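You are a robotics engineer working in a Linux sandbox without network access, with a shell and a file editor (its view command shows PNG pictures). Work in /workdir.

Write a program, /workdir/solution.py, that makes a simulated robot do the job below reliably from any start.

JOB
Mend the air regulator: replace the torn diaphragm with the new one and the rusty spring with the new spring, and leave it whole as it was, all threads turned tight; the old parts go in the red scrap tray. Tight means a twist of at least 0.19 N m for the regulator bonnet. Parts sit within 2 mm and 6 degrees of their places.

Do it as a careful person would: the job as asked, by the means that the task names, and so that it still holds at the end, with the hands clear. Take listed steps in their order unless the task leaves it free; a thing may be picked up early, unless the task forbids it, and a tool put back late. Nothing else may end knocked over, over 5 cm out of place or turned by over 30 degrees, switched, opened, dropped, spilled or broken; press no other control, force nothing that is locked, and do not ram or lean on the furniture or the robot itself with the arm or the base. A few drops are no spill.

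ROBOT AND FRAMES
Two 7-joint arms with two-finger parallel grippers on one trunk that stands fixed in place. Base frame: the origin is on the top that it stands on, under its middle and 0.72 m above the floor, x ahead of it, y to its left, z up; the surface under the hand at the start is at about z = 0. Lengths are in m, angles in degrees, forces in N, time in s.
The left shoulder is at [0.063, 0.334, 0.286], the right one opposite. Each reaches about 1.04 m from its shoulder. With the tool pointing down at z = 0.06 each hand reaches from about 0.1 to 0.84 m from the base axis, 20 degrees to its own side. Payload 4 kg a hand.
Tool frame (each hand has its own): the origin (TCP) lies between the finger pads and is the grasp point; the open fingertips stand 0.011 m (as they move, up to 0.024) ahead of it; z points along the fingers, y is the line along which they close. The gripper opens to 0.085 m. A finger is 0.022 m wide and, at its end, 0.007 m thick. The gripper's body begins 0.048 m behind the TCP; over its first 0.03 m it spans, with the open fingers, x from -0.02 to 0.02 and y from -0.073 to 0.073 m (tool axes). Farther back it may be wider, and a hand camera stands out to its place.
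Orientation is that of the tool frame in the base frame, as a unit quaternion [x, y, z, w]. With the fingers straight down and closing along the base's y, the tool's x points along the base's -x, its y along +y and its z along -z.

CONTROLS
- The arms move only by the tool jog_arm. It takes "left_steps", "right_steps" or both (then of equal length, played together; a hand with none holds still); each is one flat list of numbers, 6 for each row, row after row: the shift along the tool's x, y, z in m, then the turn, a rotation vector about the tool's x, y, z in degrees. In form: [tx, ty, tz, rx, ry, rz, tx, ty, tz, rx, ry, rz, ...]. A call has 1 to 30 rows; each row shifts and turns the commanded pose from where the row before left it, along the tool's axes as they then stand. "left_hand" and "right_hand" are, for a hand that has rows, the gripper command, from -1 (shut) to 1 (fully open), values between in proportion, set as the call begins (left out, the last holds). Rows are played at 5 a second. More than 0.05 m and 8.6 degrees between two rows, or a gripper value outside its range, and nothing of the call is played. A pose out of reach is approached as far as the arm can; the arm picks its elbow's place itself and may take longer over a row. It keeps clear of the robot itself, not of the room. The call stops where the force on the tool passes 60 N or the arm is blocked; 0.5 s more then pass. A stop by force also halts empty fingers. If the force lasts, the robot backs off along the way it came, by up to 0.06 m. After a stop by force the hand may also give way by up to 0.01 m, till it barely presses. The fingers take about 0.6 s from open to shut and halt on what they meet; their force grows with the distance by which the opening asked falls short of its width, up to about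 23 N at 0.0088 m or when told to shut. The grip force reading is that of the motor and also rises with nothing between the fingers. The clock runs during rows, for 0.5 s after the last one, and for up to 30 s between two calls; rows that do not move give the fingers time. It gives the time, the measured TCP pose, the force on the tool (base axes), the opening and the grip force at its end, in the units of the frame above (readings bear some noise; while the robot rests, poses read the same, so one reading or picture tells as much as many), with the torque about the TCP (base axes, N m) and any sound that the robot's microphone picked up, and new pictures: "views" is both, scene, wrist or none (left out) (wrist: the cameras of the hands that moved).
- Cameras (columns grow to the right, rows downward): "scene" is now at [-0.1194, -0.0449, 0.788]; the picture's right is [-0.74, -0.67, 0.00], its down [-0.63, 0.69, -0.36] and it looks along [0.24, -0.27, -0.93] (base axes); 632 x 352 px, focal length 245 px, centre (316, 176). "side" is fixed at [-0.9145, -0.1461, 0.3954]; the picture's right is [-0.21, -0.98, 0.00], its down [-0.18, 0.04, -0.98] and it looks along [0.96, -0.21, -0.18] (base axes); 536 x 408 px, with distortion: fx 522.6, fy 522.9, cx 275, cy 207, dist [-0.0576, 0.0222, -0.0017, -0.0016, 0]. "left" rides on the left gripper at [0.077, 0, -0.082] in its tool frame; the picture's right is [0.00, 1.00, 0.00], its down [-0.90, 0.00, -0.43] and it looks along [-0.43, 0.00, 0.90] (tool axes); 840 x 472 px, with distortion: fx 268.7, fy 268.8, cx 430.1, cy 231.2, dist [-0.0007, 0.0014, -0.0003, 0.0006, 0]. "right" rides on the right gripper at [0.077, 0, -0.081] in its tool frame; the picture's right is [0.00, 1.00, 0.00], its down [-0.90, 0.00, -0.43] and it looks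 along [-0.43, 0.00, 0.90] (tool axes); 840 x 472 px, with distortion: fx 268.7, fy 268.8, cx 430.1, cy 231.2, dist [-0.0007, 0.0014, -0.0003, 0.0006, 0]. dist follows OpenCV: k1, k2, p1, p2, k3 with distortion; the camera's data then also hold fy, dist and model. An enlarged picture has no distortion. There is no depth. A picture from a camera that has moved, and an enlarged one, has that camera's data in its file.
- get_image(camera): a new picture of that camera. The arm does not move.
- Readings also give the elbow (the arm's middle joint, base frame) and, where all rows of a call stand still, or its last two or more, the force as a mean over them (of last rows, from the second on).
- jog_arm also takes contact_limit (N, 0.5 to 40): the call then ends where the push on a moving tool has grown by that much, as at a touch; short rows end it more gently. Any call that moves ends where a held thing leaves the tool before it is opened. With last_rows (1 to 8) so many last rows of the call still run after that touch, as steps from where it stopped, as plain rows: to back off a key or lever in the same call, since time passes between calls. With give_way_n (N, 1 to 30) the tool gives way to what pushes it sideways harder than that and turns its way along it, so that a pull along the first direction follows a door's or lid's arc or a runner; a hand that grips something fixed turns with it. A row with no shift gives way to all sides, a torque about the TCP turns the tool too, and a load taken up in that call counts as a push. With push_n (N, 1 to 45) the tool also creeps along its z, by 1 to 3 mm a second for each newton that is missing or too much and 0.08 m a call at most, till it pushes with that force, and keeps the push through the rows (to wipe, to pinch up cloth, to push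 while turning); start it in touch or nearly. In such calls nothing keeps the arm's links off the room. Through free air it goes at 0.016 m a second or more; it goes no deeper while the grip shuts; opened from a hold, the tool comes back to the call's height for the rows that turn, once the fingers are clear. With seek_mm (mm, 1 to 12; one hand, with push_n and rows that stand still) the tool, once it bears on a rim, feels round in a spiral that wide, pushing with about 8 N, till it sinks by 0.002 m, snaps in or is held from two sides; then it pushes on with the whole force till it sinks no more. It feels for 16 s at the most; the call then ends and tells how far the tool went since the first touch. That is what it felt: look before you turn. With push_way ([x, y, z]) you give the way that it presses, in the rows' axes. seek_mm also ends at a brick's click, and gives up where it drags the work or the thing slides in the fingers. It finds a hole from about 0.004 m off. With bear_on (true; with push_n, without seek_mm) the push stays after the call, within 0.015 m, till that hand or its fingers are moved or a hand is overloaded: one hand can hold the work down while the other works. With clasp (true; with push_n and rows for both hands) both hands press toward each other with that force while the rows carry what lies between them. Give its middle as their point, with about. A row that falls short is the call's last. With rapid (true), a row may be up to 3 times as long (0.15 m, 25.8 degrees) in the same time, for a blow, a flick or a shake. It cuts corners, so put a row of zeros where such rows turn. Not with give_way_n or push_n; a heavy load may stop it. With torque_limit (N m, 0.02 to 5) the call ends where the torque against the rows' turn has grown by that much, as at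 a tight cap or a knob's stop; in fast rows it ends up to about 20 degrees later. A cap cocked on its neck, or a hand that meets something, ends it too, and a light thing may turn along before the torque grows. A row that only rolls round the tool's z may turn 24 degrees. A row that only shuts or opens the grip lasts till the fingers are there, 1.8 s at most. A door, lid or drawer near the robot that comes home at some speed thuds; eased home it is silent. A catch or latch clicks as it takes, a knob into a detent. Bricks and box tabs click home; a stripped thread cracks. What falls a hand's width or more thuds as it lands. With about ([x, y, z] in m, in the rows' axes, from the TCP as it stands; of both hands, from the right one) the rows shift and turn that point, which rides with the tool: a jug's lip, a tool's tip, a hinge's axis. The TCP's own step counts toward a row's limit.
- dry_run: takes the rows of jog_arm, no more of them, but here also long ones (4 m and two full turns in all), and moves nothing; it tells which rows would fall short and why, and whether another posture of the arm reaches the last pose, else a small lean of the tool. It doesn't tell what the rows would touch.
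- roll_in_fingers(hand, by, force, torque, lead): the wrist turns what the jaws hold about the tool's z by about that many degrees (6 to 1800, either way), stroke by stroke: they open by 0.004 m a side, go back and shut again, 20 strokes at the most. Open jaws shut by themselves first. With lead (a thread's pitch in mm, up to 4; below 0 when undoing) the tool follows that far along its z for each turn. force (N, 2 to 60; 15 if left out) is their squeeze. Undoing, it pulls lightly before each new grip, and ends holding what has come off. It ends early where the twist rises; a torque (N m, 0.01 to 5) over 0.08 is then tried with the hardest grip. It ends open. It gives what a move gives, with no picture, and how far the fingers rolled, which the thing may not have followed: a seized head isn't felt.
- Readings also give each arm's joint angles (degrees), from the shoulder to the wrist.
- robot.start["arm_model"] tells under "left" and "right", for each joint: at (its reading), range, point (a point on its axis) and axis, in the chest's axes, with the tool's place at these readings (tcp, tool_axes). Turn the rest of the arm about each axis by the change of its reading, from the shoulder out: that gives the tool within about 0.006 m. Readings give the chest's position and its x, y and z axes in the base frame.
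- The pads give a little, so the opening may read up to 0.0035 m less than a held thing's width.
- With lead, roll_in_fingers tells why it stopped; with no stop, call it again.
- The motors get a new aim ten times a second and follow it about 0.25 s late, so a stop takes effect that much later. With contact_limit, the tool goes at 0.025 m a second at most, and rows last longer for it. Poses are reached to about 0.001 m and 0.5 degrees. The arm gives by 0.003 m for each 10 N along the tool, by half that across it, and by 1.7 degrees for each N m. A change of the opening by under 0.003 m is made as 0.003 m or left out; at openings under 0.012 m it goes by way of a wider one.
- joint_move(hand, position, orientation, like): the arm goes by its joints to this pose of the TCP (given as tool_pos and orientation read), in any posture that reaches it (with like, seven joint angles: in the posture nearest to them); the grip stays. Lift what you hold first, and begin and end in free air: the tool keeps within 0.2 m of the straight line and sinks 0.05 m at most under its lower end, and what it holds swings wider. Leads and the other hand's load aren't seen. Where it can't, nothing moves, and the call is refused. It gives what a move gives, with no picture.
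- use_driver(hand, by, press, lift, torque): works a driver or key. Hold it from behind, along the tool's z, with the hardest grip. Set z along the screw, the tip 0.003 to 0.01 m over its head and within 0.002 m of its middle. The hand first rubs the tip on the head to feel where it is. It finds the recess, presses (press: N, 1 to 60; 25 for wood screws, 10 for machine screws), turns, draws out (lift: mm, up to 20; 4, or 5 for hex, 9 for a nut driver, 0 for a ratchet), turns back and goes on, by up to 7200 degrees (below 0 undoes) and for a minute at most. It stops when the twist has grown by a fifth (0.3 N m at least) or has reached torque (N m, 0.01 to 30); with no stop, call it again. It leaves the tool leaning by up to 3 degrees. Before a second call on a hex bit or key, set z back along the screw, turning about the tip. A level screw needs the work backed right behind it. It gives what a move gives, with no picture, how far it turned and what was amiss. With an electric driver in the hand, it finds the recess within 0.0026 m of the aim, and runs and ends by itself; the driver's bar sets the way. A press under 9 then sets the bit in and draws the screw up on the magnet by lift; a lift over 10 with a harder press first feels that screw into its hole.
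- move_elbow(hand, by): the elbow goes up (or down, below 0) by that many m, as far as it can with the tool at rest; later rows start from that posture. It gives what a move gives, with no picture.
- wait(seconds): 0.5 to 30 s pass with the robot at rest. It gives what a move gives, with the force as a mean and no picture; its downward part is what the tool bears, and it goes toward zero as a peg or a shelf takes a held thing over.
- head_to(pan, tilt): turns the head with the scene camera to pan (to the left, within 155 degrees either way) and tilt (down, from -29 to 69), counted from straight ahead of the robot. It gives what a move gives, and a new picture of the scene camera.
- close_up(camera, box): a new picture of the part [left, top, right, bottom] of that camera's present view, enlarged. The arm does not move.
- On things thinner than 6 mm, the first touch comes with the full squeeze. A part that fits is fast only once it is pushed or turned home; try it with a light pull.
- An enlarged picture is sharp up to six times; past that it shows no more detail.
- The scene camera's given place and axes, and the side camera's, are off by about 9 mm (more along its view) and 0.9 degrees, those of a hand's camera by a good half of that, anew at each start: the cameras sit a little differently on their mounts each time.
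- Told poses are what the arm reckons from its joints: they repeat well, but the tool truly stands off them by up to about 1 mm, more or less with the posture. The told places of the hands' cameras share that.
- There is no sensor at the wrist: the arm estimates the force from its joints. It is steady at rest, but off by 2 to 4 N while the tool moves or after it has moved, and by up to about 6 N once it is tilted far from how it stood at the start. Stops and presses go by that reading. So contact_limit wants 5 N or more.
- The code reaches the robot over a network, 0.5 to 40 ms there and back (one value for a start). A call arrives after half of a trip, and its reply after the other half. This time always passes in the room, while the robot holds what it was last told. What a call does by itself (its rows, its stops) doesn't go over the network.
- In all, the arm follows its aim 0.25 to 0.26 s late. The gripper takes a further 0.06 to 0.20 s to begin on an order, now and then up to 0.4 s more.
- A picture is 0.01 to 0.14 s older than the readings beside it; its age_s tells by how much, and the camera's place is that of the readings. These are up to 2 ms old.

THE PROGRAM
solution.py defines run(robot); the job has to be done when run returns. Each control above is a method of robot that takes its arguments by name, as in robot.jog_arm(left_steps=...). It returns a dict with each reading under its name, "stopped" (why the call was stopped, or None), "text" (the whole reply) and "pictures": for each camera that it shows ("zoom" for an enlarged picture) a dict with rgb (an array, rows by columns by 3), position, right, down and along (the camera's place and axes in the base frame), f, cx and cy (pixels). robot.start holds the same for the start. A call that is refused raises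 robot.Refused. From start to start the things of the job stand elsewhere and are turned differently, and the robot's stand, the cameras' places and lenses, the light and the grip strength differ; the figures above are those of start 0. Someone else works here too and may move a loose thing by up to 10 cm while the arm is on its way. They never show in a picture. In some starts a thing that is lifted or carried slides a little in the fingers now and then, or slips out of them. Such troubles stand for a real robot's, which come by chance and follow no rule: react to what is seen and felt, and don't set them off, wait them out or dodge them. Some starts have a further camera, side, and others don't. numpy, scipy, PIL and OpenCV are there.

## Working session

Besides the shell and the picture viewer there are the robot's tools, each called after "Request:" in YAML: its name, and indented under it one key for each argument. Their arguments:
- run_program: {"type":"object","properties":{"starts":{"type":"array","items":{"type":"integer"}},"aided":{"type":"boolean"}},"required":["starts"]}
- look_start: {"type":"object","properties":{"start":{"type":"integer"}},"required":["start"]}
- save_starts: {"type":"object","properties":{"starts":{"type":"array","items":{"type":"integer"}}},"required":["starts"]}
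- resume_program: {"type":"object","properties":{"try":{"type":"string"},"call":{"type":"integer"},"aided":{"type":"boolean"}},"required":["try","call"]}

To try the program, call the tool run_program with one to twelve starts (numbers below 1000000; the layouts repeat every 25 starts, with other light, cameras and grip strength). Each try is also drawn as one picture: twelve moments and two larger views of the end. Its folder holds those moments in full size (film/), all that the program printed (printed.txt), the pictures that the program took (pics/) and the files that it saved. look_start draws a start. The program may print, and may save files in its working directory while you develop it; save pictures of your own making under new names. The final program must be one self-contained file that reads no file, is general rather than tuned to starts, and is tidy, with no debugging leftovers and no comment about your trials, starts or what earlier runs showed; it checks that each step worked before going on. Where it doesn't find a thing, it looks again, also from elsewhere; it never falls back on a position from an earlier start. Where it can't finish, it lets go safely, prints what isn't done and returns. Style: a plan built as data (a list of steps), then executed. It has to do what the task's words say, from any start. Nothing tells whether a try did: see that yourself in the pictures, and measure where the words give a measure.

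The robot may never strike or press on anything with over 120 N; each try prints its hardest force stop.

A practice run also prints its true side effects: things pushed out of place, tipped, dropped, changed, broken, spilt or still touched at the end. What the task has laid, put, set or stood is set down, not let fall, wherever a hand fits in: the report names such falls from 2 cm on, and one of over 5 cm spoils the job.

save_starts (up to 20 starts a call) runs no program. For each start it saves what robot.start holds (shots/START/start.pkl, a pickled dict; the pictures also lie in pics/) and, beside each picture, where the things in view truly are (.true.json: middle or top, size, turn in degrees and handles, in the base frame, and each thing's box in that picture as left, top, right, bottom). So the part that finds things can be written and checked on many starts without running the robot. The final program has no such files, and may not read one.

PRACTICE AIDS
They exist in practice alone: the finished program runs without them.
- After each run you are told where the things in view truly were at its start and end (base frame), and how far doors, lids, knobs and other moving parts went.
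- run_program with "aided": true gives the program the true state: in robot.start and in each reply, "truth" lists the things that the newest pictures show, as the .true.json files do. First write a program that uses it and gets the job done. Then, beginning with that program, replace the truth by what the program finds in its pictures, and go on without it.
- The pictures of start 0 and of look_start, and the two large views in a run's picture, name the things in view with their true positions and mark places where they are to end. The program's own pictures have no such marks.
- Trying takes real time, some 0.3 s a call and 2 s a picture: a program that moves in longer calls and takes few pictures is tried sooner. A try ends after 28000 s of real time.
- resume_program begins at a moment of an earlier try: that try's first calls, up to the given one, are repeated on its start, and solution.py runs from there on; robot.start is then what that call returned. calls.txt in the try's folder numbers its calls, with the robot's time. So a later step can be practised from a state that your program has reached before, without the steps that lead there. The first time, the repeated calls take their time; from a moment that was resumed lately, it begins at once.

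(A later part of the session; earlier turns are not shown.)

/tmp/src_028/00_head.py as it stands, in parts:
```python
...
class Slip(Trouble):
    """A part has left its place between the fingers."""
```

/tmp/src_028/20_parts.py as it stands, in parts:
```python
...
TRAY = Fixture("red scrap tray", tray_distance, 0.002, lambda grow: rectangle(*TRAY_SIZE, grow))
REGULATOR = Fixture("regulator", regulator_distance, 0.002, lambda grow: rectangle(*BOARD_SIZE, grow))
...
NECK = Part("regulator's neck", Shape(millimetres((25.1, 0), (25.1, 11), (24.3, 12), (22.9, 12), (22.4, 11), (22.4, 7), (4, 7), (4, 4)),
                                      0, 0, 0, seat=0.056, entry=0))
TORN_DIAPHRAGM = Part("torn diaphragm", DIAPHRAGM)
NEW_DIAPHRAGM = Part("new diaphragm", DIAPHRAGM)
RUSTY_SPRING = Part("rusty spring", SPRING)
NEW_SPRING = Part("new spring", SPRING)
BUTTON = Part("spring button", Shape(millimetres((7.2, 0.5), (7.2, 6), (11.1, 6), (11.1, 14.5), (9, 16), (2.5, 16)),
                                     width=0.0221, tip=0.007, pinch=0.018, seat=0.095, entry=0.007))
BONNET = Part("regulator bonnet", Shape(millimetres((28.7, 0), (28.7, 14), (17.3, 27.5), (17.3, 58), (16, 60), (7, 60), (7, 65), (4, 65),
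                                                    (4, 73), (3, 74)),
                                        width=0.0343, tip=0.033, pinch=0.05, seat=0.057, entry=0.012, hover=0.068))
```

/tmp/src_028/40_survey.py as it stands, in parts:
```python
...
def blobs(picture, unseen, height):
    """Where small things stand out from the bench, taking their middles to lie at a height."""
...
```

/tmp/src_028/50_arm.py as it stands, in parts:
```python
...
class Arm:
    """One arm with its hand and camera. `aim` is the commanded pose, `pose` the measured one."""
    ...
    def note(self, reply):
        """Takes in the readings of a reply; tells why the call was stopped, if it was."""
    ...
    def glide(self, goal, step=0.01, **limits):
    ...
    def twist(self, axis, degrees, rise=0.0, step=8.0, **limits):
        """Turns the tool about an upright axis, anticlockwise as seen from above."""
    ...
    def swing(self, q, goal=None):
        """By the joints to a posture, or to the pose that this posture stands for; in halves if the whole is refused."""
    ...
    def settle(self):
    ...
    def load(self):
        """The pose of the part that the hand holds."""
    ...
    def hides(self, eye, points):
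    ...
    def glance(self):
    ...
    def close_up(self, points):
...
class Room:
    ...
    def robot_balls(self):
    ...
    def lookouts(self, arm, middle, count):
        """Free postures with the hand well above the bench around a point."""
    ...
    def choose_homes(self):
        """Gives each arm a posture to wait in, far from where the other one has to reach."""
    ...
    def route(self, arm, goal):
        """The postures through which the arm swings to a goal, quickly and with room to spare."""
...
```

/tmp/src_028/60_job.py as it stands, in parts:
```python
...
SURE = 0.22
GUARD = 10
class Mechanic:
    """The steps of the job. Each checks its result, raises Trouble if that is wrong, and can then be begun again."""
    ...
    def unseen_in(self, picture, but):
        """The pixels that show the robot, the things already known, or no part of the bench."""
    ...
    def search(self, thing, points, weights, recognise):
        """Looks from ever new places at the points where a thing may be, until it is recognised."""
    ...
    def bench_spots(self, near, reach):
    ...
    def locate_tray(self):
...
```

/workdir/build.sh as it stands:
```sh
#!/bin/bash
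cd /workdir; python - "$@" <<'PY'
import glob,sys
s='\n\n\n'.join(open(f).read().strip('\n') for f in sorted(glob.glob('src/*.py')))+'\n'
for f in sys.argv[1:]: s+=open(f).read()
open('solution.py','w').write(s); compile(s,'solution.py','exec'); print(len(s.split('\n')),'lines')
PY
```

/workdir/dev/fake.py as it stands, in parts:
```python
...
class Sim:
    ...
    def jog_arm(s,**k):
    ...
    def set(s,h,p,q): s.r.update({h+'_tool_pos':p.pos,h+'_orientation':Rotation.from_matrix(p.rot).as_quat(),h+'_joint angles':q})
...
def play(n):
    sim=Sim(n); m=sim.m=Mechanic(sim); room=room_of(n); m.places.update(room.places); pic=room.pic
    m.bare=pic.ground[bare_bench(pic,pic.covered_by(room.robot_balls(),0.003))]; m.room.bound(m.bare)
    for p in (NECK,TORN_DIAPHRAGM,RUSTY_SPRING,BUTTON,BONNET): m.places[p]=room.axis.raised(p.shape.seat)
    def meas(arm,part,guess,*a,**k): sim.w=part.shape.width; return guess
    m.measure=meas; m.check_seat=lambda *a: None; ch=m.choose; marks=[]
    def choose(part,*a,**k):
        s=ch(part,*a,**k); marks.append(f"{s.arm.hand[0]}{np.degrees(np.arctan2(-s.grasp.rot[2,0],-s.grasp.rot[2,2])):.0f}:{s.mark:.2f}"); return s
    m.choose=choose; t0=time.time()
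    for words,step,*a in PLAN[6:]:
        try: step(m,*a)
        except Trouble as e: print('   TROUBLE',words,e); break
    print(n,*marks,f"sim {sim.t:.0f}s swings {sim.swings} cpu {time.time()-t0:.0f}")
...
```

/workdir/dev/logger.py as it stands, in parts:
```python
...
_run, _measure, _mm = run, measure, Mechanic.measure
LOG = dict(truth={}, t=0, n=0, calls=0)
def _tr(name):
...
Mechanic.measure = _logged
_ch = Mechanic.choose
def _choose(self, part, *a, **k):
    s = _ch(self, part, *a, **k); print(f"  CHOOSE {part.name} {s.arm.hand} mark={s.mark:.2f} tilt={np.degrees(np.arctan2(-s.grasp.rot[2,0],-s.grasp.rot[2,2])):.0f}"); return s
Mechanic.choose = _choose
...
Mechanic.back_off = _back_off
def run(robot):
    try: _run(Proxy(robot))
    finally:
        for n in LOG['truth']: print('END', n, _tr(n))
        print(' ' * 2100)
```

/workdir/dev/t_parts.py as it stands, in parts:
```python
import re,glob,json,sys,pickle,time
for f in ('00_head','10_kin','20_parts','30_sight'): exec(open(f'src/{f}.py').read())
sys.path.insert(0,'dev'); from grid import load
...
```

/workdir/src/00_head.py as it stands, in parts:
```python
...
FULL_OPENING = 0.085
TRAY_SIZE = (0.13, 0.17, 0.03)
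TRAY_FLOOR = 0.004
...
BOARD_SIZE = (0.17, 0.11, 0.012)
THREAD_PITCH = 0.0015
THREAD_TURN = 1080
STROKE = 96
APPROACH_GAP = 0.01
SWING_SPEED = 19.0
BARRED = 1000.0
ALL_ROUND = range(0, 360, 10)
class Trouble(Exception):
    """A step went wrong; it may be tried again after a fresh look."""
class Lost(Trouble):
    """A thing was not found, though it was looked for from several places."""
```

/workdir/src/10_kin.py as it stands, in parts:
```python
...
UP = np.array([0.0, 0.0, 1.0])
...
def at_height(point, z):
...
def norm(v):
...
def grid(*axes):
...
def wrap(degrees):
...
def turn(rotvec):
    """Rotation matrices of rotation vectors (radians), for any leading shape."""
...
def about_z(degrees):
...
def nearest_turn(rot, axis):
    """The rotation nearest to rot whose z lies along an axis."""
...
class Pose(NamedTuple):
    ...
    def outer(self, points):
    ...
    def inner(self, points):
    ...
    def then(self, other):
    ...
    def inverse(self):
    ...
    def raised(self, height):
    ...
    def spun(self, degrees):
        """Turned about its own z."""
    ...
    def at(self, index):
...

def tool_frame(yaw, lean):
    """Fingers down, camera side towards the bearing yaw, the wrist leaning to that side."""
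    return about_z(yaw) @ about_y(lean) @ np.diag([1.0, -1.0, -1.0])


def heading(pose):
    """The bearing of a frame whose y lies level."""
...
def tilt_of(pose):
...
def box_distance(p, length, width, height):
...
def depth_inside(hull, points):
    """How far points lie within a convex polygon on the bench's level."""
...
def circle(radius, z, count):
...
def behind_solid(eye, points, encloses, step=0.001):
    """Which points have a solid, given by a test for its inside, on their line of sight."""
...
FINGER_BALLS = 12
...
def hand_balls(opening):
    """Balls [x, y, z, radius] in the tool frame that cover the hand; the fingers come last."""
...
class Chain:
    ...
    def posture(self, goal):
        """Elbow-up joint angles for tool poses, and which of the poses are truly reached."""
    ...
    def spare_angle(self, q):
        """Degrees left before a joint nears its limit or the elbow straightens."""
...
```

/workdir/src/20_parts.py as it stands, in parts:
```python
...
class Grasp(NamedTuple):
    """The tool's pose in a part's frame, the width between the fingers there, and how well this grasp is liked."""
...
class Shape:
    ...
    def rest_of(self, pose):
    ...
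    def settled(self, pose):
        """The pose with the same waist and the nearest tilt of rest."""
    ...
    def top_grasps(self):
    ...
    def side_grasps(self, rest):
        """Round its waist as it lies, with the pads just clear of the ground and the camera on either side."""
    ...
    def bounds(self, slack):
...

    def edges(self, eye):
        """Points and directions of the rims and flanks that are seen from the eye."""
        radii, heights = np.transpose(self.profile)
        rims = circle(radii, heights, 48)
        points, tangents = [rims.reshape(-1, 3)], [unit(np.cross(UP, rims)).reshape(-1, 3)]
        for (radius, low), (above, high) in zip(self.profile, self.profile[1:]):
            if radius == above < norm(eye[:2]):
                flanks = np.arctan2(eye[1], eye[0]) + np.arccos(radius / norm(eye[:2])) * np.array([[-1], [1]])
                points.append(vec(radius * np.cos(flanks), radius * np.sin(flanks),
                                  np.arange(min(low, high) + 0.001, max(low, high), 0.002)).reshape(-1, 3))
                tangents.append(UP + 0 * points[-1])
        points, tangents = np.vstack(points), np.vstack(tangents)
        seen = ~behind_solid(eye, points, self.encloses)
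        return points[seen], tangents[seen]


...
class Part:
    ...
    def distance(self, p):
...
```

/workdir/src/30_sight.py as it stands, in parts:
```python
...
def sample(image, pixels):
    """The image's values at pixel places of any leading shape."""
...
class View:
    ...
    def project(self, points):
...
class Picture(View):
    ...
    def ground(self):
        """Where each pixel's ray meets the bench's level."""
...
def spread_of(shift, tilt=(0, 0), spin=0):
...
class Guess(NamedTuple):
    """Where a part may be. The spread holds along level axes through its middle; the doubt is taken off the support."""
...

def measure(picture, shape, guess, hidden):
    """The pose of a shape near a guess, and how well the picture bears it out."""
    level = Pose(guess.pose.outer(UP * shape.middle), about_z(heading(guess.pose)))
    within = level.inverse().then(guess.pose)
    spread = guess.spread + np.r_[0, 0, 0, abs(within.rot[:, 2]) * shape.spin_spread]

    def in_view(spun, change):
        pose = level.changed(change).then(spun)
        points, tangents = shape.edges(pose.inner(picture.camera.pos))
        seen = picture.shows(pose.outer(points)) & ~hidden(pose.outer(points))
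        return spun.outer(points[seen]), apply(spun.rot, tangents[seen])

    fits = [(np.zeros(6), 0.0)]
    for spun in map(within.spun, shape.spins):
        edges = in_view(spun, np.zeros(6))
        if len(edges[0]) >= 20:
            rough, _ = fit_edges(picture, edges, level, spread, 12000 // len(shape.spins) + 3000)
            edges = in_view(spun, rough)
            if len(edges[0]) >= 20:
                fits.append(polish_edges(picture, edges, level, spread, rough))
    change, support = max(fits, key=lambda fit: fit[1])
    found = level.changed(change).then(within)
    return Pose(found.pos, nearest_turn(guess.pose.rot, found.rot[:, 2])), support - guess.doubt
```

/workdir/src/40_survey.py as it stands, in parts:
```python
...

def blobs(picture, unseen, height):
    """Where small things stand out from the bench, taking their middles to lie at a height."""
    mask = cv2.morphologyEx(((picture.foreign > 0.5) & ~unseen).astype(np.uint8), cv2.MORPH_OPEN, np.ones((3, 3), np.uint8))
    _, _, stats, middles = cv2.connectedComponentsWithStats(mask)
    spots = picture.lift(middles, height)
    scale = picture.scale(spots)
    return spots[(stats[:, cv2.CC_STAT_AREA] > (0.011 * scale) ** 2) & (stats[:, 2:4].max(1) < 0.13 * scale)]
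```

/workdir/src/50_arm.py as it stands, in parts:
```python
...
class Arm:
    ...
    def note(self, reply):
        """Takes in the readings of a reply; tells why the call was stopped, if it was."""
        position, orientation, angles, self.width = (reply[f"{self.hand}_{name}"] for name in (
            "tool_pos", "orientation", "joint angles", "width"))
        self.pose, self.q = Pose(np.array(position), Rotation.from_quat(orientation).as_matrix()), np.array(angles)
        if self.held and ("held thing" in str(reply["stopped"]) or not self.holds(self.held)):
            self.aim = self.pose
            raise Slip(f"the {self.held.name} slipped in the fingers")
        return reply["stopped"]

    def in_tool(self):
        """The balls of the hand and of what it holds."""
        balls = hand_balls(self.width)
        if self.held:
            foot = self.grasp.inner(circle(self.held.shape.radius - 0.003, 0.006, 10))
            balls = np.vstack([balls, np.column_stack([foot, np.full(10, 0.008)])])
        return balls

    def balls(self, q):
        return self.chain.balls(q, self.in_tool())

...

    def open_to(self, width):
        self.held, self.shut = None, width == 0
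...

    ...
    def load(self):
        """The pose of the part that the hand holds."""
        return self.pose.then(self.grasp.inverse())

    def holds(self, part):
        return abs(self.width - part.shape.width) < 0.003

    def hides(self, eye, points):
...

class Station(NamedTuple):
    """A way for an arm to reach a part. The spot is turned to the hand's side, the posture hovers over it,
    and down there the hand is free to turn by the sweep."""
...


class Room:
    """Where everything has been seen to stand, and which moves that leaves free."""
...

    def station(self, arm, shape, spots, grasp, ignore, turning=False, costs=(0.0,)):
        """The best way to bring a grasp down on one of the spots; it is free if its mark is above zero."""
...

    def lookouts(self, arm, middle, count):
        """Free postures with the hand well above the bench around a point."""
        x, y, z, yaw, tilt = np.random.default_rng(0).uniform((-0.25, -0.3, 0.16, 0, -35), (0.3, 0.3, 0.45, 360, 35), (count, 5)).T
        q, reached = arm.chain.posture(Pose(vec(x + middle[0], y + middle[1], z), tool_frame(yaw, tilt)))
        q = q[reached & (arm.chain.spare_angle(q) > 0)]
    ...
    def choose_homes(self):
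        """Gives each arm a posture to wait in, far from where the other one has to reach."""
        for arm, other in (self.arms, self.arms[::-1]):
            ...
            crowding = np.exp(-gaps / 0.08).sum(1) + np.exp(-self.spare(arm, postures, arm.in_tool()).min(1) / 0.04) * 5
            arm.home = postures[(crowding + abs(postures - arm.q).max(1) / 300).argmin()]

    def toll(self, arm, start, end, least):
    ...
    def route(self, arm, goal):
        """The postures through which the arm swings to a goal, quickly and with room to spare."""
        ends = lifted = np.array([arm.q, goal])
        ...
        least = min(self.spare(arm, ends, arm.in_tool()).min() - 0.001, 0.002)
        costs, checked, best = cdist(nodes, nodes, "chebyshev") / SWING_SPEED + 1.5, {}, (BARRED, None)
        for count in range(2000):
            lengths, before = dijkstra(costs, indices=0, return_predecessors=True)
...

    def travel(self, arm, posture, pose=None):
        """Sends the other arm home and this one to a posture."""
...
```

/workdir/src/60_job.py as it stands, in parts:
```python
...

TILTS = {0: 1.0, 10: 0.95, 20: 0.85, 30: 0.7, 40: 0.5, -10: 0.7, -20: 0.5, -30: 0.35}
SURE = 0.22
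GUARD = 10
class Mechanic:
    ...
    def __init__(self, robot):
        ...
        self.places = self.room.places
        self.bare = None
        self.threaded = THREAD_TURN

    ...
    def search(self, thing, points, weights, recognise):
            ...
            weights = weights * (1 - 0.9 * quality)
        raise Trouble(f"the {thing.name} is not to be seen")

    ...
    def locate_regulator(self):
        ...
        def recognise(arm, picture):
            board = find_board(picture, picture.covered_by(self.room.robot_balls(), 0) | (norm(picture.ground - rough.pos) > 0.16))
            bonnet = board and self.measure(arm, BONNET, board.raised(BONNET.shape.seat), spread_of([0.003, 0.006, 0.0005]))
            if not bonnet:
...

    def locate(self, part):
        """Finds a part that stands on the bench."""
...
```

```bash
cd /workdir && cat > /tmp/ed.py <<'PY'
def sub(path, old, new, count=1):
    s=open(path).read(); assert s.count(old)>=1, (path, old[:60]); open(path,'w').write(s.replace(old,new) if count==0 else s.replace(old,new,count))
def between(path, a, b, new):
    s=open(path).read(); i=s.index(a); j=s.index(b,i) if b else len(s); open(path,'w').write(s[:i]+new+s[j:])
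H,K,P,S,V,A,J=['/workdir/src/'+n+'.py' for n in ('00_head','10_kin','20_parts','30_sight','40_survey','50_arm','60_job')]
PY
python - <<'PY'
exec(open('/tmp/ed.py').read())
sub(A,'''        if self.held and ("held thing" in str(reply["stopped"]) or not self.holds(self.held)):
            self.aim = self.pose
            raise Slip(f"the {self.held.name} slipped in the fingers")''','''        if self.held and ("held thing" in str(reply["stopped"]) or not self.spans(self.grasp)):
            self.aim = self.pose
            raise Trouble(f"the {self.held.name} slipped in the fingers")''')
between(A,'    def in_tool(self):','    def balls(self, q):','''    def in_tool(self):
        """The balls of the hand and, after them, of what it holds."""
        balls = hand_balls(self.width)
        return np.vstack([balls, self.held.shape.balls(self.grasp.pose.inverse())]) if self.held else balls

''')
sub(P,'    def edges(self, eye):\n        """Points and directions of the rims','''    def balls(self, pose):
        """Balls round its foot and at its top."""
        centres = np.vstack([circle(self.radius - 0.003, 0.006, 10), UP * (self.height - 0.006)])
        return np.column_stack([pose.outer(centres), np.full(len(centres), 0.008)])

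    def edges(self, eye):
        """Points and directions of the rims''')
sub(A,'''    def open_to(self, width):''','''    def feel_home(self):
        """Presses down and feels round in a small spiral until the held part sinks."""
        self.note(self.robot.jog_arm(**{f"{self.hand}_steps": [0] * 60}, push_n=8, seek_mm=3, push_way=(-self.pose.rot[2]).tolist()))
        self.aim = self.pose

    def open_to(self, width):''')
sub(A,'''        return self.pose.then(self.grasp.inverse())

    def holds(self, part):
        return abs(self.width - part.shape.width) < 0.003
''','''        return self.pose.then(self.grasp.pose.inverse())

    def spans(self, grasp):
        return abs(self.width - grasp.width) < 0.003
''')
between(A,'class Station(NamedTuple):','class Room:','''class Site(NamedTuple):
    """Where a hand is wanted with a part."""
    part: Part
    spots: list                 # poses of the part to choose from
    ignore: set                 # what the hand may come close to there
    costs: tuple = (0.0,)       # how unwelcome each spot is
    yaws: tuple = ALL_ROUND     # by how much a spot may be turned about the vertical
    sweeps: tuple = (0,)        # by one of these angles the hand has to be free to turn there
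    slack: float = 0.0          # the part may be let go this far above the spot


class Station(NamedTuple):
    """A way for an arm to work at a site; it is free if its mark is above zero. The posture hovers over the spot."""
    mark: float
    arm: Arm
    grasp: Grasp
    site: Site
    spot: Pose
    sweep: float
    posture: np.ndarray


''')
between(A,'    def station(self, arm','    def lookouts(','''    def station(self, arm, grasp, site):
        """The best way for an arm to come down on a site with a grasp."""
        which, yaws, sweeps = grid(np.arange(len(site.spots)), site.yaws, site.sweeps).T
        pos, rot = Pose(*map(np.array, zip(*site.spots))).at(which)
        spots, hover = Pose(pos, about_z(yaws) @ rot), site.part.shape.hover
        postures, reached = arm.chain.posture(spots.then(grasp.pose).raised(hover))
        marks = np.where(reached, np.minimum(arm.chain.spare_angle(postures) / 15, 1), -9)
        in_tool, q = hand_balls(grasp.width + APPROACH_GAP), postures.copy()
        for height, turned in [(hover, 0), (hover / 2, 0), (site.slack, 0)] + [(0, i / 8) for i in range(1, 9) if sweeps.any()]:
            free = np.flatnonzero(marks > 0)
            if len(free):
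                goal = spots.at(free).spun(turned * sweeps[free]).then(grasp.pose).raised(height)
                for _ in range(3):
                    q[free], error = arm.chain.step(q[free], goal)
                spare = self.spare(arm, q[free], in_tool, site.ignore)
                spare[:, -FINGER_BALLS:] = 5 * spare[:, -FINGER_BALLS:] + 0.01
                marks[free] = np.min([marks[free], spare.min(1) / 0.02, arm.chain.spare_angle(q[free]) / 15, 2 - error / 1e-3], axis=0)
        marks = np.where(marks > 0, marks * np.exp(-np.take(site.costs, which) - abs(postures - arm.q).max(1) / 1000), marks)
        best = marks.argmax()
        return Station(marks[best], arm, grasp, site, spots.at(best), sweeps[best], postures[best])

''')
sub(A,'(-0.25, -0.3, 0.16, 0, -35)','(-0.25, -0.3, 0.13, 0, -35)')
sub(A,'x, y, z, yaw, tilt =','x, y, z, yaw, lean =')
sub(A,'tool_frame(yaw, tilt)','tool_frame(yaw, lean)')
sub(A,'"""Gives each arm a posture to wait in, far from where the other one has to reach."""','"""Takes each arm to a posture to wait in, far from where the other one has to reach."""')
sub(A,'''            arm.home = postures[(crowding + abs(postures - arm.q).max(1) / 300).argmin()]
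''','''            self.travel(arm, postures[(crowding + abs(postures - arm.q).max(1) / 300).argmin()])
            arm.home = arm.q
''')
sub(A,'''        """The postures through which the arm swings to a goal, quickly and with room to spare."""''','''        """The postures through which the arm swings to a goal: quickly, with room to spare, and low when it carries."""''')
sub(A,'''        costs, checked, best = cdist(nodes, nodes, "chebyshev") / SWING_SPEED + 1.5, {}, (BARRED, None)
''','''        fall = arm.chain.pose(nodes).pos[:, 2] * bool(arm.held)
        costs = cdist(nodes, nodes, "chebyshev") / SWING_SPEED * (1 + 10 * (fall ** 2 + fall[:, None] ** 2)) + 1.5
        checked, best = {}, (BARRED, None)
''')
between(A,'    def travel(self, arm',None,'''    def go(self, arm, posture, pose=None):
        if pose or abs(arm.q - posture).max() > 2:
            *between, last = self.route(arm, posture)
            for q in between:
                arm.swing(q)
            arm.swing(last, pose)

    def park(self, arm):
        self.go(arm, arm.home)
        arm.home = arm.q

    def travel(self, arm, posture, pose=None):
        """Sends the other arm home and this one to a posture."""
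        self.park(next(other for other in self.arms if other is not arm))
        self.go(arm, posture, pose)
''')

between(V,'def blobs(',None,'''def blobs(picture, mask):
    """The middles of the patches of a mask that have about the size of a part."""
    mask = cv2.morphologyEx(mask.astype(np.uint8), cv2.MORPH_OPEN, np.ones((3, 3), np.uint8))
    _, _, stats, middles = cv2.connectedComponentsWithStats(mask)
    scale = picture.scale(picture.lift(middles))
    return middles[(stats[:, cv2.CC_STAT_AREA] > (0.011 * scale) ** 2) & (stats[:, 2:4].max(1) < 0.13 * scale)]
''')

sub(J,'TILTS = {0: 1.0, 10: 0.95, 20: 0.85, 30: 0.7, 40: 0.5, -10: 0.7, -20: 0.5, -30: 0.35}\n','')
sub(J,'''        self.bare = None
''','''        self.astray = set()
        self.bare = None
''')
sub(J,'''        raise Trouble(f"the {thing.name} is not to be seen")''','''        raise Lost(f"the {thing.name} is not to be seen")''')
sub(J,'self.measure(arm, BONNET, board.raised(BONNET.shape.seat), spread_of([0.003, 0.006, 0.0005]))','self.measure(arm, BONNET, Guess(board.raised(BONNET.shape.seat), spread_of([0.003, 0.006, 0.0005])))')
between(J,'    def locate(self, part):',None,'''    def ground(self, point):
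        """The point set down on the bench, the board or the tray's floor."""
        supports = ((REGULATOR, BOARD_SIZE, BOARD_SIZE[2]), (TRAY, TRAY_SIZE, TRAY_FLOOR))
        return at_height(point, sum(height for fixture, size, height in supports if fixture in self.places
                                    and box_distance(at_height(self.places[fixture].inner(point), 0), *size) < 0))

    def guesses_at(self, picture, pixel, part):
        """The ways in which a part may rest behind a pixel; only one that has gone astray may have fallen over."""
        for rest in part.shape.rests if part in self.astray else [0]:
            lying = part.shape.lying(rest)
            height = lying.outer(UP * part.shape.middle)[2]
            level = self.ground(picture.lift(pixel, height))[2]
            spot = Pose(at_height(picture.lift(pixel, level + height), level))
            for bearing in range(0, 360, 30) if rest % 180 else [0]:
                yield Guess(spot.spun(bearing).then(lying), spread_of([0.004, 0.004, 0.0003], spin=10 * bool(rest % 180)), 0.03 * bool(rest))

    def locate(self, part):
        """Finds a loose part, beginning where it was last."""
        last = self.places.get(part)
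        near = at_height((last or self.places[REGULATOR]).pos, 0)

        def recognise(arm, picture):
            pixels = blobs(picture, (picture.foreign > 0.5) & ~self.unseen_in(picture, {part}))
            gaps = norm(picture.lift(pixels) - near)
            groups = [list(self.guesses_at(picture, pixels[i], part)) for i in np.argsort(gaps)[:6] if gaps[i] < 0.45]
            if last and NECK in self.stack(last):
                groups.insert(0, [Guess(self.seat(part).raised(0.002), spread_of([0.002, 0.002, 0.003], (5, 5)), 0.05)])
            for guesses in groups:
                pose = self.measure(arm, part, *guesses)
                if pose:
                    self.places[part] = pose
                    self.astray.discard(part)
                    return True
            return False

        points = self.bench_spots(near, 0.35)
        points = points[self.room.distance(points + 0.005 * UP, {part}) > 0.01] + 0.01 * UP
        self.search(part, points, np.exp(-(norm(points - near) / (0.1 if last else 0.2)) ** 2), recognise)

    def measure(self, arm, part, *guesses):
        """The pose of a part near one of the guesses, as the hand's camera sees it, or None."""
        picture = arm.close_up(np.vstack([pose.outer(part.shape.bounds(0.003 + 2 * spread[:2].max())) for pose, spread, _ in guesses]))
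        eye, others = picture.camera.pos, self.places | ({arm.held: arm.load()} if arm.held else {})
        others = {other: pose for other, pose in others.items() if isinstance(other, Part) and other not in self.astray | {part}
                  and norm(pose.pos - guesses[0].pose.pos) < 0.1}

        def hidden(points):
            return np.any([arm.hides(eye, points)] + [behind_solid(pose.inner(eye), pose.inner(points), other.shape.encloses)
                                                      for other, pose in others.items()], axis=0)

        pose, support = max((measure(picture, part.shape, guess, hidden) for guess in guesses), key=lambda fit: fit[1])
        return pose if support > SURE else None

    def confirm(self, arm, part, pose):
        """Measures a part where it should rest; if it is not there, it has gone astray."""
        spread = spread_of([0.002, 0.002, 0.0005], spin=4 * bool(part.shape.rest_of(pose) % 180))
        found = self.measure(arm, part, Guess(pose, spread))
        self.places[part] = found or pose
        if not found:
            self.astray.add(part)
        return found

    def measure_load(self, arm):
        """Learns how the part now sits in the fingers, through which it may have slid; tells whether it was seen."""
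        slide = (arm.held.shape.height - arm.held.shape.tip) / 3
        guess = arm.load().raised(-slide)
        pose = self.measure(arm, arm.held, Guess(guess, spread_of([0, 0.0004, slide], (0.5, 2))),
                            Guess(guess, spread_of([0.003, 0.0005, slide], (0.5, 8)), 0.05))
        if pose:
            arm.grasp = arm.grasp._replace(pose=pose.inverse().then(arm.pose))
        return bool(pose)

    # ---- places

    def holder(self, part):
        return next((arm for arm in self.arms if arm.held is part), None)

    def whereabouts(self, part):
        """The pose of a part; one that has gone astray is looked for first."""
        if part in self.astray:
            self.locate(part)
        return self.holder(part).load() if self.holder(part) else self.places[part]

    def stack(self, place):
        """The parts that stand on top of each other at a place."""
        return {thing for thing, pose in self.places.items() if isinstance(thing, Part) and norm((pose.pos - place.pos)[:2]) < 0.008}

    def seat(self, part):
        unthreaded = np.clip(THREAD_TURN - self.threaded, 0, THREAD_TURN) * (part is BONNET)
        return Pose(at_height(self.places[NECK].pos, part.shape.seat + unthreaded / 360 * THREAD_PITCH))

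    def level_site(self, part, points, costs):
        """A site at points of a level. A part that has fallen over may go down there at a tilt, the less the better."""
        fallen = part.shape.rest_of(self.whereabouts(part))
        tilts = {max(rest - turned, 0) for rest in part.shape.rests if rest <= fallen for turned in (0, 90)}
        best = np.argsort(costs)[:240:5 * len(tilts)] if len(points) > 50 else np.argsort(costs)
        if not len(best):
            raise Trouble(f"there is no room for the {part.name}")
        return Site(part, [Pose(point).then(part.shape.lying(tilt)) for point in points[best] for tilt in tilts], {part},
                    [cost - costs.min() + tilt / 60 for cost in costs[best] for tilt in tilts], slack=0.012 * bool(fallen))

    def free_site(self, part):
        """On the bare bench near the regulator, well away from everything."""
        middle, robot = at_height(self.places[NECK].pos, 0), self.room.robot_balls()
        points = self.bench_spots(middle, 0.4)
        room = np.min([self.room.distance(points + 0.01 * UP, {part}), (cdist(points, robot[:, :3]) - robot[:, 3]).min(1),
                       depth_inside(self.room.bench, points)], axis=0) - part.shape.radius
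        free = (cdist(points, self.bare[::5]).min(1) < 0.015) & (room > 0.015)
        return self.level_site(part, points[free], (norm(points - middle) + np.maximum(0.07 - room, 0) / 0.06)[free])

    def tray_site(self, part):
        points = self.places[TRAY].outer(grid((-0.02, 0, 0.02), (-0.04, -0.02, 0, 0.02, 0.04), [TRAY_FLOOR]))
        room = self.room.distance(points + 0.005 * UP, {part}) - part.shape.radius
        return self.level_site(part, points[room > 0.008], np.maximum(0.025 - room[room > 0.008], 0) / 0.03)

    # ---- handling

    def choose(self, part, onward=None, sweeps=(0,)):
        """The station at which to take a part, such that the same grasp serves for the site where it goes next."""
        place = part.shape.settled(self.whereabouts(part))
        rest, best, best_mark = part.shape.rest_of(place), None, 0
        site = Site(part, [place], self.stack(place) | {part}, yaws=(0,) if rest % 180 else ALL_ROUND, sweeps=sweeps)
        options = [self.room.station(arm, grasp, site) for arm in self.arms
                   for grasp in (part.shape.side_grasps(rest) if rest else part.shape.top_grasps())]
        for station in sorted(options, key=lambda station: -station.mark * station.grasp.liking):
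            if station.mark * station.grasp.liking > best_mark:
                mark = min(station.mark, self.room.station(station.arm, station.grasp, onward).mark if onward else 1)
                if mark * station.grasp.liking > best_mark:
                    best, best_mark = station, mark * station.grasp.liking
        if not best:
            raise Trouble(f"no hand can get at the {part.name}")
        return best

    def approach(self, station):
        self.room.travel(station.arm, station.posture, station.spot.then(station.grasp.pose).raised(station.site.part.shape.hover))
        station.arm.settle()

    def take(self, station):
        """Comes down on a part and shuts the fingers on it."""
        arm, grasp, part = station.arm, station.grasp, station.site.part
        arm.open_to(grasp.width + APPROACH_GAP)
        self.approach(station)
        known = self.places[part]
        if not self.confirm(arm, part, Pose(known.pos, nearest_turn(station.spot.rot, known.rot[:, 2]))):
            raise Trouble(f"the {part.name} is not where it was")
        place = part.shape.settled(self.places[part])
        goal = place.then(grasp.pose)
        arm.glide(goal.raised(part.shape.hover * 0.8))
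        if arm.glide(goal, step=0.005, contact_limit=GUARD):
            raise Trouble(f"the fingers met something over the {part.name}")
        arm.open_to(0)
        if not arm.spans(grasp):
            self.astray.add(part)
            raise Trouble(f"the fingers missed the {part.name}")
        centred = place.pos - arm.pose.inner(place.outer(UP * part.shape.waist))[1] * arm.pose.rot[:, 1]
        arm.grasp = Grasp(Pose(centred, place.rot).inverse().then(arm.pose), arm.width)

    def lift(self, arm, part):
        """Raises a gripped part; tells whether it came free."""
        start, arm.held = arm.aim, part
        if arm.glide(start.raised(0.012), step=0.002, contact_limit=7):
            arm.held = None
            arm.glide(start)
            return False
        del self.places[part]
        arm.glide(start.raised(part.shape.hover), step=0.005)
        arm.settle()
        self.measure_load(arm)
        self.rise(arm)
        return True

    def rise(self, arm):
        """Goes straight up until the fingers and their load are clear of everything."""
        for _ in range(6):
            if self.room.spare(arm, arm.q[None], arm.in_tool())[0, -2 * FINGER_BALLS:].min() < 0.005:
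                arm.glide(arm.aim.raised(0.015))

    def bring(self, site):
        """Carries a part over its site; it is taken first if need be."""
        part = site.part
        if not self.holder(part):
            station = self.choose(part, site)
            self.take(station)
            if not self.lift(station.arm, part):
                raise Trouble(f"the {part.name} sticks")
        arm = self.holder(part)
        for _ in range(3):
            station = self.room.station(arm, arm.grasp, site)
            if station.mark <= 0:
                break
            self.approach(station)
            self.measure_load(arm)
            change = station.grasp.pose.inverse().then(arm.grasp.pose)
            if norm(change.pos) < 0.006 and tilt_of(change) < 6:
                return station
        raise Trouble(f"the hand cannot bring the {part.name} to its place")

    def lower(self, arm, spot, entry):
        """Feels the held part down towards a spot, slowly over the last stretch."""
        goal = spot.then(arm.grasp.pose)
        arm.glide(goal.raised(arm.held.shape.hover * 0.9))
        if not arm.glide(goal.raised(entry + 0.006), step=0.005, contact_limit=GUARD):
            goal = Pose(goal.pos + at_height(goal.pos - arm.pose.pos, 0) / 2, goal.rot)
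            arm.glide(goal.raised(entry + 0.003))
            arm.glide(goal.raised(-0.004), step=0.001, contact_limit=5)

    def height_over(self, arm, spot):
        return (arm.load().pos - spot.pos)[2]

    def release(self, arm, part):
        self.places[part] = arm.load()
        arm.open_to(arm.width + APPROACH_GAP)
        arm.glide(arm.aim.raised(part.shape.hover))
        arm.settle()

    def set_down(self, station):
        """Lets a part go on a level. If it touches early, it has slid in the fingers or something is in the way."""
        arm, spot, (part, *_, slack) = station.arm, station.spot, station.site
        self.lower(arm, spot, slack)
        if self.height_over(arm, spot) > slack + 0.004 and self.measure_load(arm) and self.height_over(arm, spot) > slack + 0.004:
            self.bare = self.bare[norm(self.bare - spot.pos) > 0.06]
            raise Trouble(f"something is in the way under the {part.name}")
        self.release(arm, part)
        self.confirm(arm, part, part.shape.settled(spot))

    def lay_aside(self, part):
        self.set_down(self.bring(self.free_site(part)))
        self.whereabouts(part)

    def in_tray(self, part):
        middle = self.places[TRAY].inner(self.places[part].outer(UP * part.shape.middle))
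        return box_distance(middle, *TRAY_SIZE) < 0

    def scrap(self, part):
        self.whereabouts(part)
        if self.holder(part) or not self.in_tray(part):
            station = self.bring(self.tray_site(part))
            picture = station.arm.glance()
            ring = picture.project(self.ground(station.spot.pos) + circle(part.shape.radius + 0.004, 0, 24))
            if (sample(picture.redness, ring) > 0.6).mean() < 0.4:
                self.locate_tray()
                station = self.bring(self.tray_site(part))
            self.set_down(station)

    def set_on(self, part, base):
        """Brings a part down on its base in the regulator, feeling for its place if it catches on a rim."""
        site = Site(part, [self.seat(part)], self.stack(self.places[NECK]) | {part})
        for _ in range(3):
            station = self.bring(site)
            arm, under = station.arm, self.places[base]
            self.places[base] = under = self.measure(arm, base, Guess(under, spread_of([0.0015, 0.0015, 0.0007]))) or under
            spot = Pose(under.pos + self.seat(part).pos - self.seat(base).pos, station.spot.rot)
            self.lower(arm, spot, part.shape.entry)
            print(f"  left {self.height_over(arm, spot):.4f}")
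            if 0.002 < self.height_over(arm, spot) < part.shape.entry + 0.003:
                arm.feel_home()
                print(f"  left {self.height_over(arm, spot):.4f} after seek")
            if self.height_over(arm, spot) < 0.002:
                return arm
            arm.glide(arm.aim.raised(part.shape.hover - self.height_over(arm, spot)))
            self.measure_load(arm)
            self.rise(arm)
        raise Trouble(f"the {part.name} does not go home")

    def check_seat(self, arm, part):
        """Raises Trouble unless the part is seen to sit in its place in the regulator."""
        pose = self.measure(arm, part, Guess(self.places[part], spread_of([0.001, 0.001, 0.0012], (1.5, 1.5))))
        if not pose:
            self.astray.add(part)
            raise Trouble(f"the {part.name} is not seen in its place")
        neck = self.places[NECK]
        neck = part is not BONNET and self.measure(arm, NECK, Guess(neck, spread_of([0.001, 0.001, 0.0007]))) or neck
        off = pose.pos - neck.pos - (self.seat(part).pos - self.seat(NECK).pos)
        print("  off", off * 1000)
        if abs(off).max() > 0.0025 or tilt_of(pose) > 5:
            self.places[part] = pose
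            raise Trouble(f"the {part.name} sits askew")
        self.places[part] = Pose(pose.pos)

    def fit(self, part, base):
        for _ in range(4):
            if part.shape.rest_of(self.whereabouts(part)) == 0:
                arm = self.set_on(part, base)
                self.release(arm, part)
                return self.check_seat(arm, part)
            self.lay_aside(part)
        raise Trouble(f"the {part.name} cannot be stood up")

    # ---- the thread

    def angle(self, station):
        return wrap(heading(station.arm.aim) - heading(station.spot.then(station.grasp.pose)))

    def turn_to(self, station, angle, lead=0.0, **limits):
        """Turns the hand about the bonnet to an angle within the station's sweep, rising by the lead for a full turn."""
        arm, degrees = station.arm, angle - self.angle(station)
        if abs(degrees) > 1:
            arm.twist(arm.aim.then(arm.grasp.pose.inverse()).pos, degrees, degrees / 360 * lead, **limits)

    def open_at(self, station, angle):
        station.arm.open_to(station.grasp.width + APPROACH_GAP)
        self.turn_to(station, angle)

    def grip_at(self, station, angle):
        self.open_at(station, angle)
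        station.arm.open_to(0)
        if not station.arm.spans(station.grasp):
            raise Trouble("the fingers missed the bonnet")

    def stroke(self, station, sense, **limits):
        """Turns the bonnet along its thread from a new grip, outward for a sense of 1, inward for -1; tells how far."""
        start, end = sorted((0, station.sweep))[::sense]
        self.grip_at(station, start)
        self.turn_to(station, end, THREAD_PITCH, **limits)
        turned = abs(self.angle(station) - start)
        self.threaded = min(self.threaded - sense * turned, THREAD_TURN)
        self.places[BONNET] = self.seat(BONNET)
        return turned

    def on_neck(self):
        return not self.holder(BONNET) and NECK in self.stack(self.whereabouts(BONNET))

    def unscrew(self):
        if not self.on_neck():
            return
        station = self.choose(BONNET, sweeps=(STROKE, -STROKE))
        self.take(station)
        for _ in range(24):
            if self.threaded < -STROKE:
                self.grip_at(station, 0)
                if self.lift(station.arm, BONNET):
                    return
            self.stroke(station, 1)
        raise Trouble("the bonnet does not come off")

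    def tighten(self):
        """The torque reading is rough, so the thread's end has to stop several strokes running before it is believed."""
        if not self.on_neck():
            self.fit(BONNET, NECK)
        station = self.choose(BONNET, sweeps=(STROKE, -STROKE))
        self.take(station)
        self.threaded, stops = max(self.threaded, 0), 0
        for _ in range(24):
            turned = self.stroke(station, -1, torque_limit=0.3)
            stops = stops + 1 if turned < STROKE / 3 and self.threaded > THREAD_TURN - STROKE else 0
            if stops == 3:
                self.turn_to(station, self.angle(station) - 8, step=2)
                self.open_at(station, 0)
                station.arm.glide(station.arm.aim.raised(BONNET.shape.hover))
                station.arm.settle()
                return self.check_seat(station.arm, BONNET)
        self.get_clear()
        self.unscrew()
        raise Trouble("the bonnet does not come tight")

    # ---- getting clear

    def make_room(self):
        self.room.choose_homes()

    def withdraw(self):
        for arm in sorted(self.arms, key=lambda arm: (arm.q == arm.home).all()):
            self.room.park(arm)

    def take_stock(self, arm):
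        """A part that the fingers still have, or have caught again, counts as held; any other has gone astray below."""
        part, arm.held = arm.held, None
        arm.settle()
        if arm.width > 0.002:
            arm.held, arm.grasp = part, arm.grasp._replace(width=arm.width)
            self.places.pop(part, None)
            self.measure_load(arm)
        else:
            below = self.ground(arm.load().pos)
            self.places[part] = self.seat(part) if norm((below - self.places[NECK].pos)[:2]) < 0.03 else Pose(below)
            self.astray.add(part)

    def get_clear(self):
        """After a trouble: leaves both hands empty and clear of things."""
        for arm in self.arms:
            if arm.held:
                self.take_stock(arm)
            if arm.shut and not arm.held:
                arm.open_to(arm.grasp.width + APPROACH_GAP if arm.grasp else FULL_OPENING)
            if self.room.walls:
                self.rise(arm)
            if arm.held:
                self.lay_aside(arm.held)


PLAN = [
    ("calibrate the hand cameras", Mechanic.calibrate_cameras),
    ("map the bench", Mechanic.map_bench),
    ("locate the regulator", Mechanic.locate_regulator),
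    ("locate the scrap tray", Mechanic.locate_tray),
    ("locate the new diaphragm", Mechanic.locate, NEW_DIAPHRAGM),
    ("locate the new spring", Mechanic.locate, NEW_SPRING),
    ("choose where the idle arm waits", Mechanic.make_room),
    ("unscrew the bonnet", Mechanic.unscrew),
    ("lay the bonnet aside", Mechanic.lay_aside, BONNET),
    ("lay the spring button aside", Mechanic.lay_aside, BUTTON),
    ("scrap the rusty spring", Mechanic.scrap, RUSTY_SPRING),
    ("scrap the torn diaphragm", Mechanic.scrap, TORN_DIAPHRAGM),
    ("fit the new diaphragm", Mechanic.fit, NEW_DIAPHRAGM, NECK),
    ("fit the new spring", Mechanic.fit, NEW_SPRING, NEW_DIAPHRAGM),
    ("put the spring button back", Mechanic.fit, BUTTON, NEW_SPRING),
    ("put the bonnet back", Mechanic.fit, BONNET, NECK),
    ("screw the bonnet tight", Mechanic.tighten),
    ("take the hands away", Mechanic.withdraw),
]
ATTEMPTS = 6


def attempt(mechanic, words, step, *arguments):
    """Tries a step several times; tells whether it worked."""
    for count in range(ATTEMPTS):
        try:
            if count:
                mechanic.get_clear()
            step(mechanic, *arguments)
            print(f"Done: {words}.")
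            return True
        except (Trouble, mechanic.robot.Refused) as trouble:
            print(f"Trouble while trying to {words}: {trouble}.")
    return False


def run(robot):
    mechanic = Mechanic(robot)
    for index, step in enumerate(PLAN):
        if not attempt(mechanic, *step):
            attempt(mechanic, "let go safely", Mechanic.get_clear)
            attempt(mechanic, *PLAN[-1])
            print("Not done: " + "; ".join(words for words, *_ in PLAN[index:]) + ".")
            return
''')
PY
python - <<'PY'
exec(open('/tmp/ed.py').read())
L='/workdir/dev/logger.py'
between(L,'def measure(picture','_ch = Mechanic.choose','''def measure(picture, shape, guess, hidden):
    out = _measure(picture, shape, guess, hidden); LOG['m'].append((*out, guess)); return out
def _logged(self, arm, part, *guesses):
    t0 = time.process_time(); LOG['m'] = []; out = _mm(self, arm, part, *guesses); pose, sup, (guess, spread, _) = max(LOG['m'], key=lambda m: m[1])
    name = 'regulator bonnet' if part is NECK else part.name; t = LOG['truth'].get(name); err = ''
    if part is NECK and 'axis' in LOG: err = (pose.pos - LOG['axis']) * 1000
    elif t:
        c = np.array(t.get('centre') or t['top']); H = dict(diap=.018, spri=.034, butt=.016, bonn=.074)[name.split()[-1][:4]]
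        if part is BONNET and 'axis' not in LOG: LOG['axis'] = at_height(c, .056)
        err = (pose.outer(UP * H / 2) - (at_height(c, np.mean(t['foot_top_z'])) if 'centre' not in t else c)) * 1000
    by = {}
    for p, s, g in LOG['m']: k = round(tilt_of(g.pose)) if len(guesses) > 2 else len(by); by[k] = round(float(max(by.get(k, 0), s)), 2)
    print(f"  M{LOG['n']} {part.name}{' HELD' if arm.held is part else ''} sup={sup:.2f} {'ok' if out else 'NO'} {by if len(by) > 1 else ''} pos={pose.pos} tilt={tilt_of(pose):.1f} moved={((pose.pos-(arm.load() if arm.held is part else guess).pos)*1000).round(1)} err={np.round(err,1) if len(err) else ''} truth={_tr(name) if part is not NECK else ''} cpu={time.process_time()-t0:.1f}")
    raw = dict(LOG['raw']); raw['rgb'] = cv2.imencode('.png', raw['rgb'])[1]
    with open('measures.pkl', 'ab') as f:
        pickle.dump(dict(n=LOG['n'], t=LOG['t'], raw=raw, camera=tuple(arm.camera), places={k.name: tuple(v) for k, v in self.places.items() if v and k not in self.astray}, pose=tuple(arm.pose), width=arm.width, hand=arm.hand, held=arm.held and arm.held.name, grasp=arm.grasp and tuple(arm.grasp.pose),
                         part=part.name, guess=tuple(guess), spread=spread, guesses=[(tuple(g.pose), g.spread, g.doubt) for g in guesses], found=tuple(pose), support=sup, truth=dict(LOG['truth']), axis=LOG.get('axis')), f)
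    LOG['n'] += 1
    return out
Mechanic.measure = _logged
_gl = Arm.glance
def _glance(self):
    pic = _gl(self); raw = dict(LOG['raw']); raw['rgb'] = cv2.imencode('.png', raw['rgb'])[1]; m = LOG['mech']
    with open('glances.pkl', 'ab') as f:
        pickle.dump(dict(n=LOG['n'], raw=raw, camera=tuple(self.camera), pose=tuple(self.pose), places={k.name: tuple(v) for k, v in m.places.items()}, astray=[p.name for p in m.astray], balls=m.room.robot_balls(), bench=m.room.bench and m.room.bench.points[m.room.bench.vertices], truth=dict(LOG['truth'])), f)
    print(f"  GLANCE {self.hand} from {pic.camera.pos}")
    return pic
Arm.glance = _glance
_init = Mechanic.__init__
def _minit(self, robot): _init(self, robot); LOG['mech'] = self
Mechanic.__init__ = _minit
''')
between(L,'    s = _ch(self, part','def run(robot):','''    t0 = time.process_time(); s = _ch(self, part, *a, **k); R = s.spot.then(s.grasp.pose).rot
    print(f"  CHOOSE {part.name} {s.arm.hand} mark={s.mark:.2f} lean={np.degrees(np.arctan2(-R[2,0],-R[2,2])):.0f} rest={tilt_of(s.spot):.0f} cpu={time.process_time()-t0:.1f}"); return s
Mechanic.choose = _choose
_bo = Mechanic.get_clear
def _get_clear(self):
    self.robot.get_image(camera='scene'); [self.robot.get_image(camera=a.hand) for a in self.arms]
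    for n in LOG['truth']:
        if LOG['truth'][n].get('tilt') is not None and 'leaflet' not in n: print('  AFTER', n, _tr(n))
    _bo(self)
Mechanic.get_clear = _get_clear
''')
F='/workdir/dev/fake.py'
sub(F,"def meas(arm,part,guess,*a,**k): sim.w=part.shape.width; return guess","def meas(arm,part,guess,*a,**k):\n        if part is not NECK: sim.w=part.shape.width\n        return arm.load() if arm.held is part else guess.pose")
sub(F,"m.measure=meas;","m.measure=meas; m.scrap=None; Mechanic.scrap2=lambda m,p: m.set_down(m.bring(m.tray_site(p)));")
sub(F,"try: step(m,*a)","try: (Mechanic.scrap2 if words.startswith('scrap') else step)(m,*a)")
sub(F,"-s.grasp.rot[2,0],-s.grasp.rot[2,2]","-s.grasp.pose.rot[2,0],-s.grasp.pose.rot[2,2]")
sub(F,"s.k>12","s.k>11")
PY
sed -i 's/^def measure_placeholder//' src/30_sight.py; ./build.sh dev/logger.py && timeout 500 python dev/fake.py 0 5 13 2>&1 | grep -v "  left" | tail -20
```

```text
1675 lines
0 l20:0.50 l10:0.98 l30:0.97 r30:0.45 l10:0.43 l10:0.99 l10:0.98 l20:0.98 l20:0.55 sim 449s swings 32 cpu 7
5 l20:0.41 l10:0.98 l20:0.99 l30:0.94 l20:0.96 l10:0.98 l10:0.97 l20:0.98 l20:0.45 sim 426s swings 35 cpu 8
13 l20:0.57 l10:0.98 l10:0.91 l20:0.94 l10:0.93 l10:0.90 l10:0.91 l20:0.98 l20:0.62 sim 484s swings 41 cpu 12
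```

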